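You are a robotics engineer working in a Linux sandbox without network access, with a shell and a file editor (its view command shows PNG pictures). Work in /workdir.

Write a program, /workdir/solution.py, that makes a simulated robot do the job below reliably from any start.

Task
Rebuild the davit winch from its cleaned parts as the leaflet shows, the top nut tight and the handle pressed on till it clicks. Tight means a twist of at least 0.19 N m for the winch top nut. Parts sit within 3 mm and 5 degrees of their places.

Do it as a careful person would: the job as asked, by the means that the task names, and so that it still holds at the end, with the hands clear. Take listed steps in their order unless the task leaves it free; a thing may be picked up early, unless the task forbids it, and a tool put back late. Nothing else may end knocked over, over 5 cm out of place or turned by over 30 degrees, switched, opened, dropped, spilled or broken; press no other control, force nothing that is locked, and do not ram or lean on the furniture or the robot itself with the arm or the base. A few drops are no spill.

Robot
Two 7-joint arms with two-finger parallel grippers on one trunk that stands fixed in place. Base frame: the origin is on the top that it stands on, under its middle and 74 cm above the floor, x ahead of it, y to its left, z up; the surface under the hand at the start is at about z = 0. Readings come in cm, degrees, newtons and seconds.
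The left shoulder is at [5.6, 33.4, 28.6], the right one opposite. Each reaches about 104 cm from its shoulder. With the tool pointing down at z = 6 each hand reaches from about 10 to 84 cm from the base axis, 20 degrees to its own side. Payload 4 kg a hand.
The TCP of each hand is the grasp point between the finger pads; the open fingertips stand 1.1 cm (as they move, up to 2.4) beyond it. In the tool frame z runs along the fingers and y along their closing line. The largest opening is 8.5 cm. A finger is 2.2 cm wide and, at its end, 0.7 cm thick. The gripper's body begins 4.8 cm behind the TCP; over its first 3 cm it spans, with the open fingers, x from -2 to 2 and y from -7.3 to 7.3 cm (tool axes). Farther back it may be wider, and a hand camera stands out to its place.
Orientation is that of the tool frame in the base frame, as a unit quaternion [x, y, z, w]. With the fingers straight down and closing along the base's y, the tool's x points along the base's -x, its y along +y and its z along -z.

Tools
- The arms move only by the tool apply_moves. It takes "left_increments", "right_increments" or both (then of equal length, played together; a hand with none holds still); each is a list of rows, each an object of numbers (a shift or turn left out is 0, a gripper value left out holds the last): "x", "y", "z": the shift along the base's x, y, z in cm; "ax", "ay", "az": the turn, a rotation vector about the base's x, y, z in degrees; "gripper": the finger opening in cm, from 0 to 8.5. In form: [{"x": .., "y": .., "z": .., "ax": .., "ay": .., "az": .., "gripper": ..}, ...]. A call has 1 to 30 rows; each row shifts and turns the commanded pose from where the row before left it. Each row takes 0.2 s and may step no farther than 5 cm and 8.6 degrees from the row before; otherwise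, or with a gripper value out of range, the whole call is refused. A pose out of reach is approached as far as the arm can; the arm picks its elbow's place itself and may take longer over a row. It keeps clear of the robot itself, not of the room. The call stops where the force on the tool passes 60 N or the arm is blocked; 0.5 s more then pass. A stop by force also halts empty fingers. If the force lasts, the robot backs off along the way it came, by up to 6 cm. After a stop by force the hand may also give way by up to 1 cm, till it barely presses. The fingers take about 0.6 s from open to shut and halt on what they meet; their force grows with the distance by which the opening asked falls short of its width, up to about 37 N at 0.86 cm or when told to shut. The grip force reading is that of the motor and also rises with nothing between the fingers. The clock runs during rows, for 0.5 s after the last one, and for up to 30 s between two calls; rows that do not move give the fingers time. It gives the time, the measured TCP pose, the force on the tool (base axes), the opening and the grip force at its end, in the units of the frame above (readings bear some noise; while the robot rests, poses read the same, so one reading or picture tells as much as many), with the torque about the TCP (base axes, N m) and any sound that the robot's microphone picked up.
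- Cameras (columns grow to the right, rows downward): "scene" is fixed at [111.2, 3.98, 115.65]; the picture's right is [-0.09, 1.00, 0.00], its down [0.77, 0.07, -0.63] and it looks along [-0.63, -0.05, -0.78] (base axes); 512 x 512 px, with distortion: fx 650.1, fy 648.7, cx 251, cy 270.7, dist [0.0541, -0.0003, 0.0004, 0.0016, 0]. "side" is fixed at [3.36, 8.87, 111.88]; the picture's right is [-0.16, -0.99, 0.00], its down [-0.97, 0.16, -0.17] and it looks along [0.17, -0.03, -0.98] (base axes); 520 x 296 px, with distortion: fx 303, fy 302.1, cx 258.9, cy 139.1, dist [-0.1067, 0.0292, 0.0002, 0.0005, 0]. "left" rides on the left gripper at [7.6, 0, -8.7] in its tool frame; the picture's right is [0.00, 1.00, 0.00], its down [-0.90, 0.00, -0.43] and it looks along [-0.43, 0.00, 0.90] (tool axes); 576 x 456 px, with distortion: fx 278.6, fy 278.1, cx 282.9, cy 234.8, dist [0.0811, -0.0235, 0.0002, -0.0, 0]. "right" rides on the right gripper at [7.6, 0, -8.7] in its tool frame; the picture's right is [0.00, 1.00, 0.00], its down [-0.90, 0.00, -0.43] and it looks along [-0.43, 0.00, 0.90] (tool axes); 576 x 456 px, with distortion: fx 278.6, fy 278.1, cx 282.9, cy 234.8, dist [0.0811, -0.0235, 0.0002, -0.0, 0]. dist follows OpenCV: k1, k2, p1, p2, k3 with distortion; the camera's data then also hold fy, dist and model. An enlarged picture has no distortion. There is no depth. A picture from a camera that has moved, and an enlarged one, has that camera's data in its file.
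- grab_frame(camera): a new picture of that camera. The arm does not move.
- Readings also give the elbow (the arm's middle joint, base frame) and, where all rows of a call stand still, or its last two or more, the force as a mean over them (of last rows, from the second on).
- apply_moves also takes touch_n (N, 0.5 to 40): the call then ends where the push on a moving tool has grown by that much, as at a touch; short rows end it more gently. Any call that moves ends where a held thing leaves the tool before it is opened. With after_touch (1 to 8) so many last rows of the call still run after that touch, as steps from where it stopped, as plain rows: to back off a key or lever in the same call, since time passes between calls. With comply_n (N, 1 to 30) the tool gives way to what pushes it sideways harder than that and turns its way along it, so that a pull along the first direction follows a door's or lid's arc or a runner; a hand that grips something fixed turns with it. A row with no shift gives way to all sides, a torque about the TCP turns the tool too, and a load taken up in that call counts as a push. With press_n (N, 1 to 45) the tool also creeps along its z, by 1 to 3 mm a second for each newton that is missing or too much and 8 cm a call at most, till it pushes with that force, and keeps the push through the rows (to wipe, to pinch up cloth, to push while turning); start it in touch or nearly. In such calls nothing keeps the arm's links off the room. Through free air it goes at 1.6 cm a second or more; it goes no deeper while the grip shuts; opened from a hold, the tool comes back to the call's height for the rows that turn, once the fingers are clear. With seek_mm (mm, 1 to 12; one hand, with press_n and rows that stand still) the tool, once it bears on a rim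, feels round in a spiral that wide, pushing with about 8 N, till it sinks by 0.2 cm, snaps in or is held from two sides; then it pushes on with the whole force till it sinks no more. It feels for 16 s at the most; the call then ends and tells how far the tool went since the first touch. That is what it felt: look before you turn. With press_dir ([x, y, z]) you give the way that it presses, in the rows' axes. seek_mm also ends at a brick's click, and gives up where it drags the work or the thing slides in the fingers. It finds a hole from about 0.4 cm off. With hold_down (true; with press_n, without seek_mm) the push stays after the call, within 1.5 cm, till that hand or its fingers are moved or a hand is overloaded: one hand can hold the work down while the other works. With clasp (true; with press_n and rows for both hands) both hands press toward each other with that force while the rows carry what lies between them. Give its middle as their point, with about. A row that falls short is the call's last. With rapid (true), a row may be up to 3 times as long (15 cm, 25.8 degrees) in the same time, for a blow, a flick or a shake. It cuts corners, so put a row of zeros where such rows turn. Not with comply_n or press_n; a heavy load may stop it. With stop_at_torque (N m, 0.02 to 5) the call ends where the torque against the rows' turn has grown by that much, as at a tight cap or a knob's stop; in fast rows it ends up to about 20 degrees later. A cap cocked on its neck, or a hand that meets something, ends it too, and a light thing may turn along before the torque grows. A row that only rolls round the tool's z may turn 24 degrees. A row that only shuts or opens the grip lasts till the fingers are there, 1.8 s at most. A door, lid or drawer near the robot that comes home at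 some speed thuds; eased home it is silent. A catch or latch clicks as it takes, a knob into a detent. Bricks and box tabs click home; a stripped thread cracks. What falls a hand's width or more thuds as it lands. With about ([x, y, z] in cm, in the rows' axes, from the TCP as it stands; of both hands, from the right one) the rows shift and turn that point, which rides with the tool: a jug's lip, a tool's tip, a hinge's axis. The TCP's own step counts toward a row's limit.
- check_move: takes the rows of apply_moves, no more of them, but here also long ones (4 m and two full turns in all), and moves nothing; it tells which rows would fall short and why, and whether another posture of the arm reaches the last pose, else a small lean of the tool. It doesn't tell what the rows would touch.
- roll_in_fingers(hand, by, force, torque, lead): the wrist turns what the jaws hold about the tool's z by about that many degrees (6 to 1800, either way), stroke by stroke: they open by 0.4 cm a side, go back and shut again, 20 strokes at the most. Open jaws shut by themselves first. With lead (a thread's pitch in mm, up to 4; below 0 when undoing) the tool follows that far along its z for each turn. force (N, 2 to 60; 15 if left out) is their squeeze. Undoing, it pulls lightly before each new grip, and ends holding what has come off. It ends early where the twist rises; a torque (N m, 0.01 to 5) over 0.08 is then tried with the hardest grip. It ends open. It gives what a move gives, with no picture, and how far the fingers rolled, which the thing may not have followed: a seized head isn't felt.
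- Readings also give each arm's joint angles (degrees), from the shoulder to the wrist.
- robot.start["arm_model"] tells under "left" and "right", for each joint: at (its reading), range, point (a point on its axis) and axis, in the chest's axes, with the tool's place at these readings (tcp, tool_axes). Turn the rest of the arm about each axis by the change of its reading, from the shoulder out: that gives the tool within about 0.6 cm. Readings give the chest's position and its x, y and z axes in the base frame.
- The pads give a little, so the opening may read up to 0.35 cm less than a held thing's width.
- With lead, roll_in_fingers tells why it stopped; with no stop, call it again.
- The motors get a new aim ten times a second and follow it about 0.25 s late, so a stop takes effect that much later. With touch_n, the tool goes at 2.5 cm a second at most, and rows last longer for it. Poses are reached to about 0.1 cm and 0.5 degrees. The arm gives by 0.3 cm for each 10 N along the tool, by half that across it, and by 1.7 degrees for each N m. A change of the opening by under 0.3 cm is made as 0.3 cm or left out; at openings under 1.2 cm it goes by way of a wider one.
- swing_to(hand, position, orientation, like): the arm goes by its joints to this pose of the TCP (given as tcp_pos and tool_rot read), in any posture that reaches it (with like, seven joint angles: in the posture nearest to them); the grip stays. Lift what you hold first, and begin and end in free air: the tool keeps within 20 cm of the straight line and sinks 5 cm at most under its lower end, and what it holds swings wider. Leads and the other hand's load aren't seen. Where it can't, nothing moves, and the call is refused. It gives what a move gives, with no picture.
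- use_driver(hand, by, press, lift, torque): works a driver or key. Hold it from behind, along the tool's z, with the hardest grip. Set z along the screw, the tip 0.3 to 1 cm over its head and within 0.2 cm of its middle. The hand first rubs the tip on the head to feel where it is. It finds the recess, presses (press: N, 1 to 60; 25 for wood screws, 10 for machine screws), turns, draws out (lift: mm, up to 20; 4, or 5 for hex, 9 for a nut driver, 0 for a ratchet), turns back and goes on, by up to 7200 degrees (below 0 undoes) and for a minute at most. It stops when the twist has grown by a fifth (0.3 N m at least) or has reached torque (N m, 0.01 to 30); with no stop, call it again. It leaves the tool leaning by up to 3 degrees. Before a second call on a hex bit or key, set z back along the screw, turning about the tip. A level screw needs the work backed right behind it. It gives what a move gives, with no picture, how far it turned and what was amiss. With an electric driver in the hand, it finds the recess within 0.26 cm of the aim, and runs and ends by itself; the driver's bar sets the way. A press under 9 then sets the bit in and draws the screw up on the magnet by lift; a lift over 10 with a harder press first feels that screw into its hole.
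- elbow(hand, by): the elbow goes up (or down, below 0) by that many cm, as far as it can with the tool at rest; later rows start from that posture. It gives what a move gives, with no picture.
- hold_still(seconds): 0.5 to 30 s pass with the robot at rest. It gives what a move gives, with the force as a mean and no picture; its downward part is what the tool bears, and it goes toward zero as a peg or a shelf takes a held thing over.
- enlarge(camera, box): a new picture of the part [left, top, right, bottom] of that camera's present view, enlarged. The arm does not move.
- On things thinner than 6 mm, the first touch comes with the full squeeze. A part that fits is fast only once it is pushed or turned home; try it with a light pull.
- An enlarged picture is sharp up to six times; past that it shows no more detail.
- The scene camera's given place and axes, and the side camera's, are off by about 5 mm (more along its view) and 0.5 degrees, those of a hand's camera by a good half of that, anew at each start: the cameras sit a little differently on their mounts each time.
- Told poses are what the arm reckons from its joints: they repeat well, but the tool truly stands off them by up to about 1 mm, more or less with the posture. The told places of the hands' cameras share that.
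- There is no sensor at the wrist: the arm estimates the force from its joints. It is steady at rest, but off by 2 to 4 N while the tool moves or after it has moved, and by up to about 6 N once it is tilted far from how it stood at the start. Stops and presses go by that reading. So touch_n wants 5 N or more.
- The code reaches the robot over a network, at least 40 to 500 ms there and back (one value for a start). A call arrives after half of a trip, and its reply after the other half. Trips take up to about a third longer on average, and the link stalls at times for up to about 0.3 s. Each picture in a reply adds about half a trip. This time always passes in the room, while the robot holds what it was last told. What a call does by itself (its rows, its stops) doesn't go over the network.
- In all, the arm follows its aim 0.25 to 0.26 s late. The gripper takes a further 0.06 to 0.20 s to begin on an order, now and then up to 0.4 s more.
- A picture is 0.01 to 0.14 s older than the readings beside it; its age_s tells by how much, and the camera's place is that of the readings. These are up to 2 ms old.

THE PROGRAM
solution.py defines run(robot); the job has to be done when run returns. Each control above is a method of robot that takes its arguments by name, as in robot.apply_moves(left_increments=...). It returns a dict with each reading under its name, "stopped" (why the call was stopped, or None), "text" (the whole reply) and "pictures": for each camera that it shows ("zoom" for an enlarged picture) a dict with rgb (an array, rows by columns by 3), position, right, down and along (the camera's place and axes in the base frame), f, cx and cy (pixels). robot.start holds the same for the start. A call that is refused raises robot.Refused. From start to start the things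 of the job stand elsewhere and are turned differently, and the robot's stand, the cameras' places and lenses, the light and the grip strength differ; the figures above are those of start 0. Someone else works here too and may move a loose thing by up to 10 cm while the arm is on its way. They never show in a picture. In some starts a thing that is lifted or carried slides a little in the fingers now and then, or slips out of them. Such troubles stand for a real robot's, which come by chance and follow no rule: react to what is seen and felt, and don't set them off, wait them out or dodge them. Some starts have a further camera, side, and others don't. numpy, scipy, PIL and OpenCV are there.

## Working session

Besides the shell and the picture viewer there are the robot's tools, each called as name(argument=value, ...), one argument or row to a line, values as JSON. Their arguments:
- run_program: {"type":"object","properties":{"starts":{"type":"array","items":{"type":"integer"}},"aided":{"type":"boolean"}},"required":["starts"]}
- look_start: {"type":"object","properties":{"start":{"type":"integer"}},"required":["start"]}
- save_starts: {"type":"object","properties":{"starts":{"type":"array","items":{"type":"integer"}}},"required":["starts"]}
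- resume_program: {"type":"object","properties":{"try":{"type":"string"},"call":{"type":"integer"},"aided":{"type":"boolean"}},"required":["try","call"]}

Start 0 reads:
t: 0.0
left_tcp_pos: [44.64, 31.06, 35.83]
left_tool_rot: [0.0, 1.0, -0.001, 0.001]
left_contact_force: [0.0, 0.0, 0.0]
left_torque: [0.0, 0.0, 0.0]
left_opening: 8.52
left_grasp_force: 0.0
left_joint angles: [-48.4, 30.6, -85.1, 84.3, 30.5, 92.3, 145.5]
left_elbow: [19.0, 49.32, 65.09]
right_tcp_pos: [45.81, -4.07, 38.35]
right_tool_rot: [0.0, 1.0, -0.001, 0.0]
right_contact_force: [0.0, 0.0, 0.0]
right_torque: [0.0, 0.0, 0.0]
right_opening: 8.52
right_grasp_force: 0.2
right_joint angles: [30.0, 25.8, -10.8, 59.6, 4.7, 95.1, 140.7]
right_elbow: [22.01, -24.38, 66.49]
chest position: [0.01, -0.0, 28.57]
chest axes: [[1.0, -0.0002, 0.0], [0.0002, 1.0, 0.0], [0.0, 0.0, 1.0]]
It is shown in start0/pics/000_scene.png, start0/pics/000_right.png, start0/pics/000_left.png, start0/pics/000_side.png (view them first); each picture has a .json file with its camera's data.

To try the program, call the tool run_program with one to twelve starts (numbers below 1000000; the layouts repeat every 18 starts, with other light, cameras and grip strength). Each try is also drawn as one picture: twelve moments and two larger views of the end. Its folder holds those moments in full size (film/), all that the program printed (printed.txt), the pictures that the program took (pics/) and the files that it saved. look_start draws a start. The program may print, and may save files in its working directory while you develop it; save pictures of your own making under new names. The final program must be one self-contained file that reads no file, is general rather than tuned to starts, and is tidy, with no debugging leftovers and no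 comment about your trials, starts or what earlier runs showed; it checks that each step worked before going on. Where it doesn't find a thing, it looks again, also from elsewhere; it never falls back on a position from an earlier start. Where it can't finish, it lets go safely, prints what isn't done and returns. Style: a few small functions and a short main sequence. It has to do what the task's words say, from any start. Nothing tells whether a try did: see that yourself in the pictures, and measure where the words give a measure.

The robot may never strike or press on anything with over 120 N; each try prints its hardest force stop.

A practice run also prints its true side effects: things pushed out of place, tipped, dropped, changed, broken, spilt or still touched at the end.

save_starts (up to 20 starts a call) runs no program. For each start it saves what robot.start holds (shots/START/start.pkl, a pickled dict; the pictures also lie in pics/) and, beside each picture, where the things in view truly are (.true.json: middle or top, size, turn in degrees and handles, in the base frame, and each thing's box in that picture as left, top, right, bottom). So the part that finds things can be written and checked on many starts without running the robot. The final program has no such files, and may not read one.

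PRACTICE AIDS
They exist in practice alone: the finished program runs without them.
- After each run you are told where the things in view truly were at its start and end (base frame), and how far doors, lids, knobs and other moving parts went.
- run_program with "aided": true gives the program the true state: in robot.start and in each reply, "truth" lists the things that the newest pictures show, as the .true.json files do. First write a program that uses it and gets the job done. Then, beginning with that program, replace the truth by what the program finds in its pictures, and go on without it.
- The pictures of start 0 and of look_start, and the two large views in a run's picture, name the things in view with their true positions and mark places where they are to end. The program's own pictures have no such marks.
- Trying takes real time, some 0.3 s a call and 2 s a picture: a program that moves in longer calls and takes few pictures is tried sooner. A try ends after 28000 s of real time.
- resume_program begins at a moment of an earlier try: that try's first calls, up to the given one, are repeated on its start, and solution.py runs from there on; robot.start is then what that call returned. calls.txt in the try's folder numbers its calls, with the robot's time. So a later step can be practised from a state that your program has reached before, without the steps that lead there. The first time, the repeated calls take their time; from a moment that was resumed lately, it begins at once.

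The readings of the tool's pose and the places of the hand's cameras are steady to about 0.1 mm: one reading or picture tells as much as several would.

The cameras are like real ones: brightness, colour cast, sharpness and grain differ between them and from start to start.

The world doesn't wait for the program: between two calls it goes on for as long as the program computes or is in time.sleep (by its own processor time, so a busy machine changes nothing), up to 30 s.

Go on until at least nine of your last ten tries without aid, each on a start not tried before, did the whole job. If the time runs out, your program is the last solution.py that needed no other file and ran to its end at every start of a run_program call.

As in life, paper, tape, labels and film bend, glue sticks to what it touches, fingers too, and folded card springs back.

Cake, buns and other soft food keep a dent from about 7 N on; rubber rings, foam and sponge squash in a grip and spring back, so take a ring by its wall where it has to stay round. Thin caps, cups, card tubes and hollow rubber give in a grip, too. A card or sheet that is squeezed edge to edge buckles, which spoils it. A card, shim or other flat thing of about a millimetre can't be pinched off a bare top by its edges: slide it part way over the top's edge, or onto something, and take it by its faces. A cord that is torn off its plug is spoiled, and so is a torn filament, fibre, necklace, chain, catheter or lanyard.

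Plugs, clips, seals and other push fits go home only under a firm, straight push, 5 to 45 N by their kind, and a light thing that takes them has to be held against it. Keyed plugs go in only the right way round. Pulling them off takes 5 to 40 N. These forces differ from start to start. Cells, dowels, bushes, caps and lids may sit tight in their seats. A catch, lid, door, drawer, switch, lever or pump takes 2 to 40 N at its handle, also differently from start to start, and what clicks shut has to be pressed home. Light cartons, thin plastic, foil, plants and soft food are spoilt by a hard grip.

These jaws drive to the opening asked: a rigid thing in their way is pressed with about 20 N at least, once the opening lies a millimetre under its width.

```bash
cd /workdir; ls -laR . | head -50; cat start0/pics/*.json; nproc; python3 --version
```

```text
.:
total 16
drwxr-xr-x  4 agent agent 4096 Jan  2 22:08 .
drwxr-xr-x 22 root  root  4096 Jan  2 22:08 ..
drwxr-xr-x  2 agent agent 4096 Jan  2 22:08 pics
drwxr-xr-x  3 agent agent 4096 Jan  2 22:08 start0

./pics:
total 8
drwxr-xr-x 2 agent agent 4096 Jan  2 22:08 .
drwxr-xr-x 4 agent agent 4096 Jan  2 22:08 ..

./start0:
total 12
drwxr-xr-x 3 agent agent 4096 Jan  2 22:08 .
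drwxr-xr-x 4 agent agent 4096 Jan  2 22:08 ..
drwxr-xr-x 2 agent agent 4096 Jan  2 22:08 pics

./start0/pics:
total 1440
drwxr-xr-x 2 agent agent   4096 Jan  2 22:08 .
drwxr-xr-x 3 agent agent   4096 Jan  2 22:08 ..
-rw-r--r-- 1 agent agent    268 Jan  1  1970 000_left.json
-rw-r--r-- 1 agent agent 387089 Jan  1  1970 000_left.png
-rw-r--r-- 1 agent agent    269 Jan  1  1970 000_right.json
-rw-r--r-- 1 agent agent 384426 Jan  1  1970 000_right.png
-rw-r--r-- 1 agent agent    272 Jan  1  1970 000_scene.json
-rw-r--r-- 1 agent agent 428936 Jan  1  1970 000_scene.png
-rw-r--r-- 1 agent agent    271 Jan  1  1970 000_side.json
-rw-r--r-- 1 agent agent 244655 Jan  1  1970 000_side.png
{"position": [36.99, 31.13, 44.51], "right": [-0.0011, 1.0, -0.0024], "down": [0.9024, 0.0021, 0.431], "along": [0.431, -0.0016, -0.9024], "f": 278.6, "cx": 282.9, "cy": 234.8, "fy": 278.1, "dist": [0.0811, -0.0235, 0.0002, -0.0, 0], "model": "radial", "age_s": 0.021}{"position": [38.28, -4.05, 46.99], "right": [0.0005, 1.0, -0.0022], "down": [0.9032, 0.0005, 0.4291], "along": [0.4291, -0.0022, -0.9032], "f": 278.6, "cx": 282.9, "cy": 234.8, "fy": 278.1, "dist": [0.0811, -0.0235, 0.0002, -0.0, 0], "model": "radial", "age_s": 0.031}{"position": [111.2, 3.98, 115.65], "right": [-0.0864, 0.9963, 0.0], "down": [0.7727, 0.067, -0.6313], "along": [-0.6289, -0.0546, -0.7756], "f": 650.1, "cx": 251.0, "cy": 270.7, "fy": 648.7, "dist": [0.0541, -0.0003, 0.0004, 0.0016, 0], "model": "radial", "age_s": 0.059}{"position": [3.36, 8.87, 111.88], "right": [-0.1607, -0.987, 0.0], "down": [-0.9718, 0.1582, -0.175], "along": [0.1728, -0.0281, -0.9846], "f": 303.0, "cx": 258.9, "cy": 139.1, "fy": 302.1, "dist": [-0.1067, 0.0292, 0.0002, 0.0005, 0], "model": "radial", "age_s": 0.105}2
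Python 3.13.15
```

View /workdir/start0/pics/000_scene.png

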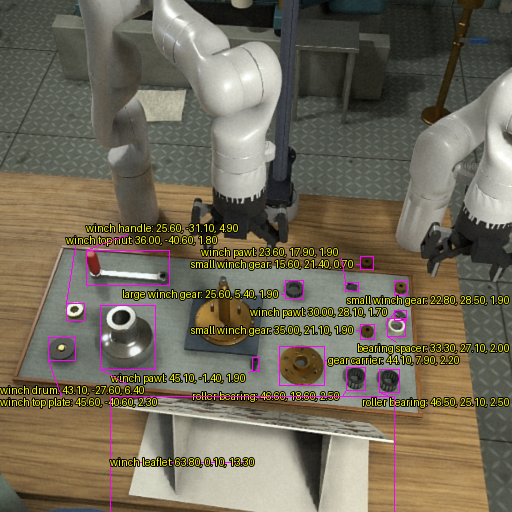

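View /workdir/start0/pics/000_right.png

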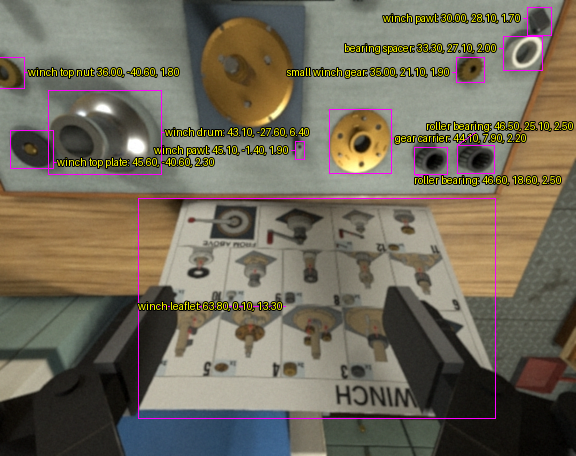

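View /workdir/start0/pics/000_left.png

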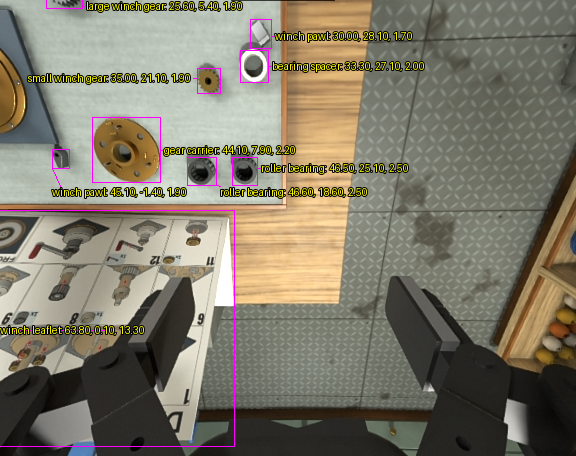

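View /workdir/start0/pics/000_side.png

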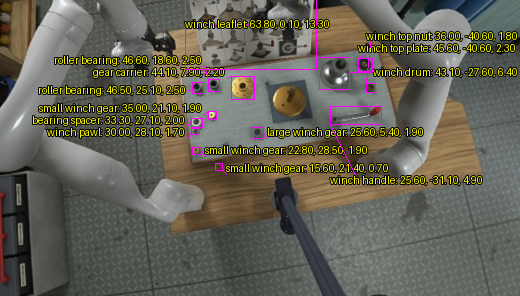

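save_starts(
  starts=[0,1,2,3,4,5,6,7,8,9,10,11,12,13,14,15,16,17],
)

```text
shots/0: start.pkl, pics/000_scene.true.json, pics/000_right.true.json, pics/000_left.true.json, pics/000_side.true.json
shots/1: start.pkl, pics/000_scene.true.json, pics/000_right.true.json, pics/000_left.true.json, pics/000_side.true.json
shots/2: start.pkl, pics/000_scene.true.json, pics/000_right.true.json, pics/000_left.true.json, pics/000_side.true.json
shots/3: start.pkl, pics/000_scene.true.json, pics/000_right.true.json, pics/000_left.true.json, pics/000_side.true.json
shots/4: start.pkl, pics/000_scene.true.json, pics/000_right.true.json, pics/000_left.true.json, pics/000_side.true.json
shots/5: start.pkl, pics/000_scene.true.json, pics/000_right.true.json, pics/000_left.true.json, pics/000_side.true.json
shots/6: start.pkl, pics/000_scene.true.json, pics/000_right.true.json, pics/000_left.true.json, pics/000_side.true.json
shots/7: start.pkl, pics/000_scene.true.json, pics/000_right.true.json, pics/000_left.true.json, pics/000_side.true.json
shots/8: start.pkl, pics/000_scene.true.json, pics/000_right.true.json, pics/000_left.true.json, pics/000_side.true.json
shots/9: start.pkl, pics/000_scene.true.json, pics/000_right.true.json, pics/000_left.true.json, pics/000_side.true.json
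shots/10: start.pkl, pics/000_scene.true.json, pics/000_right.true.json, pics/000_left.true.json, pics/000_side.true.json
shots/11: start.pkl, pics/000_scene.true.json, pics/000_right.true.json, pics/000_left.true.json, pics/000_side.true.json
shots/12: start.pkl, pics/000_scene.true.json, pics/000_right.true.json, pics/000_left.true.json, pics/000_side.true.json
shots/13: start.pkl, pics/000_scene.true.json, pics/000_right.true.json, pics/000_left.true.json, pics/000_side.true.json
shots/14: start.pkl, pics/000_scene.true.json, pics/000_right.true.json, pics/000_left.true.json, pics/000_side.true.json
shots/15: start.pkl, pics/000_scene.true.json, pics/000_right.true.json, pics/000_left.true.json, pics/000_side.true.json
shots/16: start.pkl, pics/000_scene.true.json, pics/000_right.true.json, pics/000_left.true.json, pics/000_side.true.json
shots/17: start.pkl, pics/000_scene.true.json, pics/000_right.true.json, pics/000_left.true.json, pics/000_side.true.json
```

```bash
cd /workdir; ls shots/0 shots/0/pics; cat shots/0/pics/000_scene.true.json; python3 -c "
import pickle
d=pickle.load(open('shots/0/start.pkl','rb'))
for k,v in d.items():
    if k=='pictures':
        for c,p in v.items(): print(c,{a:(b if a!='rgb' else b.shape) for a,b in p.items()})
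    else: print(k,':',v)
"
```

```text
shots/0:
pics
start.pkl

shots/0/pics:
000_left.json
000_left.png
000_left.true.json
000_right.json
000_right.png
000_right.true.json
000_scene.json
000_scene.png
000_scene.true.json
000_side.json
000_side.png
000_side.true.json
{"time_s": 0.0, "things": [{"name": "large winch gear", "centre": [25.6, 5.4, 1.9], "size": [3.9, 3.9, 1.4], "yaw": -90.0, "tilt": 0, "foot_top_z": [1.2, 2.6], "box": [285, 280, 303, 298]}, {"name": "small winch gear", "centre": [35.0, 21.1, 1.9], "size": [2.5, 2.5, 1.4], "yaw": 118.0, "tilt": 0, "foot_top_z": [1.2, 2.6], "box": [360, 324, 374, 339]}, {"name": "small winch gear", "centre": [15.6, 21.4, 0.7], "size": [2.5, 2.5, 1.4], "yaw": 147.0, "tilt": 0, "foot_top_z": [0.0, 1.4], "box": [360, 256, 373, 269]}, {"name": "small winch gear", "centre": [22.8, 28.5, 1.9], "size": [2.5, 2.5, 1.4], "yaw": 144.0, "tilt": 0, "foot_top_z": [1.2, 2.6], "box": [394, 281, 407, 294]}, {"name": "gear carrier", "centre": [44.1, 7.9, 2.2], "size": [9.0, 9.0, 1.9], "yaw": -78.0, "tilt": 0, "foot_top_z": [1.2, 3.1], "box": [279, 346, 324, 385]}, {"name": "winch pawl", "centre": [45.1, -1.4, 1.9], "size": [2.4, 1.2, 1.4], "yaw": -6.0, "tilt": 0, "foot_top_z": [1.2, 2.6], "box": [252, 357, 259, 371]}, {"name": "winch pawl", "centre": [30.0, 28.1, 1.7], "size": [2.4, 1.2, 1.4], "yaw": -146.0, "tilt": 90, "foot_top_z": [0.9, 2.5], "box": [394, 310, 406, 320]}, {"name": "winch pawl", "centre": [23.6, 17.9, 1.9], "size": [2.4, 1.2, 1.4], "yaw": 79.0, "tilt": 0, "foot_top_z": [1.2, 2.6], "box": [345, 282, 358, 291]}, {"name": "roller bearing", "centre": [46.6, 18.6, 2.5], "size": [3.5, 3.5, 2.6], "yaw": -19.0, "tilt": 0, "foot_top_z": [1.2, 3.8], "box": [346, 367, 365, 390]}, {"name": "bearing spacer", "centre": [33.3, 27.1, 2.0],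 "size": [3.4, 3.4, 1.6], "yaw": -143.0, "tilt": 0, "foot_top_z": [1.2, 2.8], "box": [387, 318, 405, 336]}, {"name": "roller bearing", "centre": [46.5, 25.1, 2.5], "size": [3.5, 3.5, 2.6], "yaw": -15.0, "tilt": 0, "foot_top_z": [1.2, 3.8], "box": [379, 369, 399, 392]}, {"name": "winch drum", "centre": [43.1, -27.6, 6.4], "size": [10.6, 10.6, 10.4], "yaw": -90.0, "tilt": 0, "foot_top_z": [1.2, 11.7], "box": [100, 305, 155, 369]}, {"name": "winch top plate", "centre": [45.6, -40.6, 2.3], "size": [5.2, 5.2, 0.4], "yaw": -90.0, "tilt": 0, "foot_top_z": [2.1, 2.5], "box": [48, 337, 75, 360]}, {"name": "winch top nut", "centre": [36.0, -40.6, 1.8], "size": [3.4, 3.4, 1.2], "yaw": 14.0, "tilt": 0, "foot_top_z": [1.2, 2.4], "box": [66, 303, 84, 320]}, {"name": "winch handle", "centre": [25.6, -31.1, 4.9], "size": [17.6, 2.6, 7.4], "yaw": -90.0, "tilt": 0, "foot_top_z": [1.2, 8.6], "box": [86, 250, 169, 285]}, {"name": "winch leaflet", "centre": [63.8, 0.1, 13.3], "size": [42.0, 19.3, 26.5], "yaw": -92.0, "tilt": 0, "foot_top_z": [0.0, 26.5], "box": [110, 396, 394, 528]}]}stopped : None
text : t: 0.0
left_tcp_pos: [44.64, 31.06, 35.83]
left_tool_rot: [0.0, 1.0, -0.001, 0.001]
left_contact_force: [0.0, 0.0, 0.0]
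left_torque: [0.0, 0.0, 0.0]
left_opening: 8.52
left_grasp_force: 0.0
left_joint angles: [-48.4, 30.6, -85.1, 84.3, 30.5, 92.3, 145.5]
left_elbow: [19.0, 49.32, 65.09]
right_tcp_pos: [45.81, -4.07, 38.35]
right_tool_rot: [0.0, 1.0, -0.001, 0.0]
right_contact_force: [0.0, 0.0, 0.0]
right_torque: [0.0, 0.0, 0.0]
right_opening: 8.52
right_grasp_force: 0.2
right_joint angles: [30.0, 25.8, -10.8, 59.6, 4.7, 95.1, 140.7]
right_elbow: [22.01, -24.38, 66.49]
chest position: [0.01, -0.0, 28.57]
chest axes: [[1.0, -0.0002, 0.0], [0.0002, 1.0, 0.0], [0.0, 0.0, 1.0]]
t : 0.0
left_tcp_pos : [44.64, 31.06, 35.83]
left_tool_rot : [0.0, 1.0, -0.001, 0.001]
left_contact_force : [0.0, 0.0, 0.0]
left_torque : [0.0, 0.0, 0.0]
left_opening : 8.52
left_grasp_force : 0.0
left_joint angles : [-48.4, 30.6, -85.1, 84.3, 30.5, 92.3, 145.5]
left_elbow : [19.0, 49.32, 65.09]
right_tcp_pos : [45.81, -4.07, 38.35]
right_tool_rot : [0.0, 1.0, -0.001, 0.0]
right_contact_force : [0.0, 0.0, 0.0]
right_torque : [0.0, 0.0, 0.0]
right_opening : 8.52
right_grasp_force : 0.2
right_joint angles : [30.0, 25.8, -10.8, 59.6, 4.7, 95.1, 140.7]
right_elbow : [22.01, -24.38, 66.49]
chest position : [0.01, -0.0, 28.57]
chest axes : [[1.0, -0.0002, 0.0], [0.0002, 1.0, 0.0], [0.0, 0.0, 1.0]]
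scene {'position': array([111.2 ,   3.98, 115.65]), 'right': array([-0.0864,  0.9963,  0.    ]), 'down': array([ 0.7727,  0.067 , -0.6313]), 'along': array([-0.6289, -0.0546, -0.7756]), 'f': 650.1, 'cx': 251.0, 'cy': 270.7, 'fy': 648.7, 'dist': array([ 0.0541, -0.0003,  0.0004,  0.0016,  0.    ]), 'model': 'radial', 'age_s': 0.059, 'rgb': (512, 512, 3)}
right {'position': array([38.28, -4.05, 46.99]), 'right': array([ 5.0e-04,  1.0e+00, -2.2e-03]), 'down': array([9.032e-01, 5.000e-04, 4.291e-01]), 'along': array([ 0.4291, -0.0022, -0.9032]), 'f': 278.6, 'cx': 282.9, 'cy': 234.8, 'fy': 278.1, 'dist': array([ 0.0811, -0.0235,  0.0002, -0.    ,  0.    ]), 'model': 'radial', 'age_s': 0.031, 'rgb': (456, 576, 3)}
left {'position': array([36.99, 31.13, 44.51]), 'right': array([-0.0011,  1.    , -0.0024]), 'down': array([0.9024, 0.0021, 0.431 ]), 'along': array([ 0.431 , -0.0016, -0.9024]), 'f': 278.6, 'cx': 282.9, 'cy': 234.8, 'fy': 278.1, 'dist': array([ 0.0811, -0.0235,  0.0002, -0.    ,  0.    ]), 'model': 'radial', 'age_s': 0.021, 'rgb': (456, 576, 3)}
side {'position': array([  3.36,   8.87, 111.88]), 'right': array([-0.1607, -0.987 ,  0.    ]), 'down': array([-0.9718,  0.1582, -0.175 ]), 'along': array([ 0.1728, -0.0281, -0.9846]), 'f': 303.0, 'cx': 258.9, 'cy': 139.1, 'fy': 302.1, 'dist': array([-0.1067,  0.0292,  0.0002,  0.0005,  0.    ]), 'model': 'radial', 'age_s': 0.105, 'rgb': (296, 520, 3)}
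arm_model : {'left': {'at': [-48.39, 30.59, -85.06, 84.26, 30.49, 92.32, 145.5], 'range': [[-175.0, 175.0], [-126.0, 126.0], [-175.0, 175.0], [2.0, 145.0], [-175.0, 175.0], [-117.0, 117.0], [-175.0, 175.0]], 'point': [[6.0, 33.0, -12.83], [5.6, 33.36, 0.0], [12.23, 41.78, 18.11], [19.02, 49.34, 36.55], [35.87, 37.12, 37.76], [44.59, 31.12, 38.21], [44.6, 31.08, 21.46]], 'axis': [[0.0, 0.0, -1.0], [-0.7477, 0.664, 0.0], [0.3379, 0.3805, 0.8608], [0.5052, 0.6984, -0.507], [0.8239, -0.5651, 0.0425], [0.5656, 0.8247, -0.0001], [0.0016, -0.0013, -1.0]], 'slides': [False, False, False, False, False, False, False], 'tcp': [44.63, 31.07, 7.26], 'tool_axes': [[-1.0, -0.001, -0.0016], [-0.001, 1.0, -0.0013], [0.0016, -0.0013, -1.0]]}, 'right': {'at': [29.98, 25.78, -10.8, 59.59, 4.74, 95.09, 140.66], 'range': [[-175.0, 175.0], [-126.0, 126.0], [-175.0, 175.0], [2.0, 145.0], [-175.0, 175.0], [-117.0, 117.0], [-175.0, 175.0]], 'point': [[6.0, -33.0, -12.83], [6.27, -33.47, 0.0], [14.51, -29.45, 18.95], [22.03, -24.38, 37.94], [37.69, -10.74, 39.82], [45.84, -4.04, 40.74], [45.82, -4.05, 24.0]], 'axis': [[0.0, 0.0, 1.0], [-0.4997, 0.8662, 0.0], [-0.3767, -0.2173, -0.9005], [-0.637, 0.7665, 0.0815], [-0.7707, -0.6312, -0.0874], [-0.6335, 0.7737, -0.0008], [0.0005, 0.0015, 1.0]], 'slides': [False, False, False, False, False, False, False], 'tcp': [45.82, -4.07, 9.79], 'tool_axes': [[-1.0, 0.0006, 0.0005], [0.0006, 1.0, -0.0015], [-0.0005, -0.0015, -1.0]]}}
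```

```bash
cd /workdir; mkdir -p tmp; cat > tmp/mont.py <<'E'
import pickle, numpy as np, cv2, json
from PIL import Image
ims=[]
for s in range(18):
    d=pickle.load(open(f'shots/{s}/start.pkl','rb'))
    im=d['pictures']['scene']['rgb'].copy()
    print(s, im.shape, list(d['pictures']), d['pictures']['scene']['position'], d['left_tcp_pos'], d['right_tcp_pos'], d['pictures']['right']['f'])
    im=cv2.resize(im,(512,512))
    cv2.putText(im,str(s),(10,30),0,1,(255,255,0),2)
    ims.append(im)
for k in range(2):
    m=np.vstack([np.hstack(ims[k*9+i*3:k*9+i*3+3]) for i in range(3)])
    Image.fromarray(m).save(f'tmp/m{k}.png')
E
python3 tmp/mont.py
```

```text
0 (512, 512, 3) ['scene', 'right', 'left', 'side'] [111.2    3.98 115.65] [44.64, 31.06, 35.83] [45.81, -4.07, 38.35] 278.6
1 (512, 512, 3) ['scene', 'right', 'left', 'side'] [88.02 34.18 83.42] [43.48, 45.15, 32.63] [45.91, 2.34, 36.73] 278.6
2 (512, 512, 3) ['scene', 'right', 'left', 'side'] [ 44.36 -84.21  70.11] [43.08, 16.02, 34.24] [40.79, -21.19, 39.04] 278.6
3 (512, 512, 3) ['scene', 'right', 'left', 'side'] [-10.11 111.09  84.75] [32.54, 32.43, 41.12] [37.58, -1.41, 29.82] 278.6
4 (512, 512, 3) ['scene', 'right', 'left', 'side'] [11.45 82.62 76.5 ] [42.95, 45.69, 38.76] [37.42, -3.91, 33.29] 278.6
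5 (512, 512, 3) ['scene', 'right', 'left', 'side'] [91.65 11.83 75.91] [39.71, 23.24, 35.61] [42.68, -16.94, 37.55] 278.6
6 (512, 512, 3) ['scene', 'right', 'left', 'side'] [ -6.78   7.94 115.71] [42.74, 41.37, 36.25] [45.95, -1.59, 37.97] 278.6
7 (512, 512, 3) ['scene', 'right', 'left', 'side'] [77.47  3.77 98.14] [36.21, 28.34, 35.05] [37.6, 1.07, 38.13] 278.6
8 (512, 512, 3) ['scene', 'right', 'left', 'side'] [24.27 73.78 87.95] [49.63, 41.91, 32.87] [37.59, 2.2, 37.8] 278.6
9 (512, 512, 3) ['scene', 'right', 'left', 'side'] [114.27  68.51  97.13] [41.87, 52.2, 36.08] [37.5, 3.17, 32.1] 278.6
10 (512, 512, 3) ['scene', 'right', 'left', 'side'] [-0.15 76.16 96.57] [35.19, 52.92, 35.31] [37.26, 5.13, 29.84] 278.6
11 (512, 512, 3) ['scene', 'right', 'left', 'side'] [110.87   6.71 118.18] [42.04, 34.46, 32.32] [36.32, -9.5, 40.54] 278.6
12 (512, 512, 3) ['scene', 'right', 'left', 'side'] [75.5  32.91 97.49] [44.66, 43.93, 36.02] [45.93, -1.92, 39.54] 278.6
13 (512, 512, 3) ['scene', 'right', 'left', 'side'] [ 27.29 -77.26  75.99] [41.71, 51.97, 35.01] [37.61, 0.86, 29.79] 278.6
14 (512, 512, 3) ['scene', 'right', 'left', 'side'] [77.04 22.73 96.4 ] [35.83, 28.77, 38.83] [46.01, -0.69, 38.19] 278.6
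15 (512, 512, 3) ['scene', 'right', 'left', 'side'] [-22.74 103.52  93.21] [39.45, 48.74, 41.51] [37.57, -1.8, 39.75] 278.6
16 (512, 512, 3) ['scene', 'right', 'left', 'side'] [74.59 41.59 95.3 ] [41.69, 46.82, 37.43] [37.56, 2.39, 29.83] 278.6
17 (512, 512, 3) ['scene', 'right', 'left', 'side'] [-48.74  79.09  98.56] [44.57, 31.11, 32.17] [45.9, -3.21, 39.04] 278.6
```

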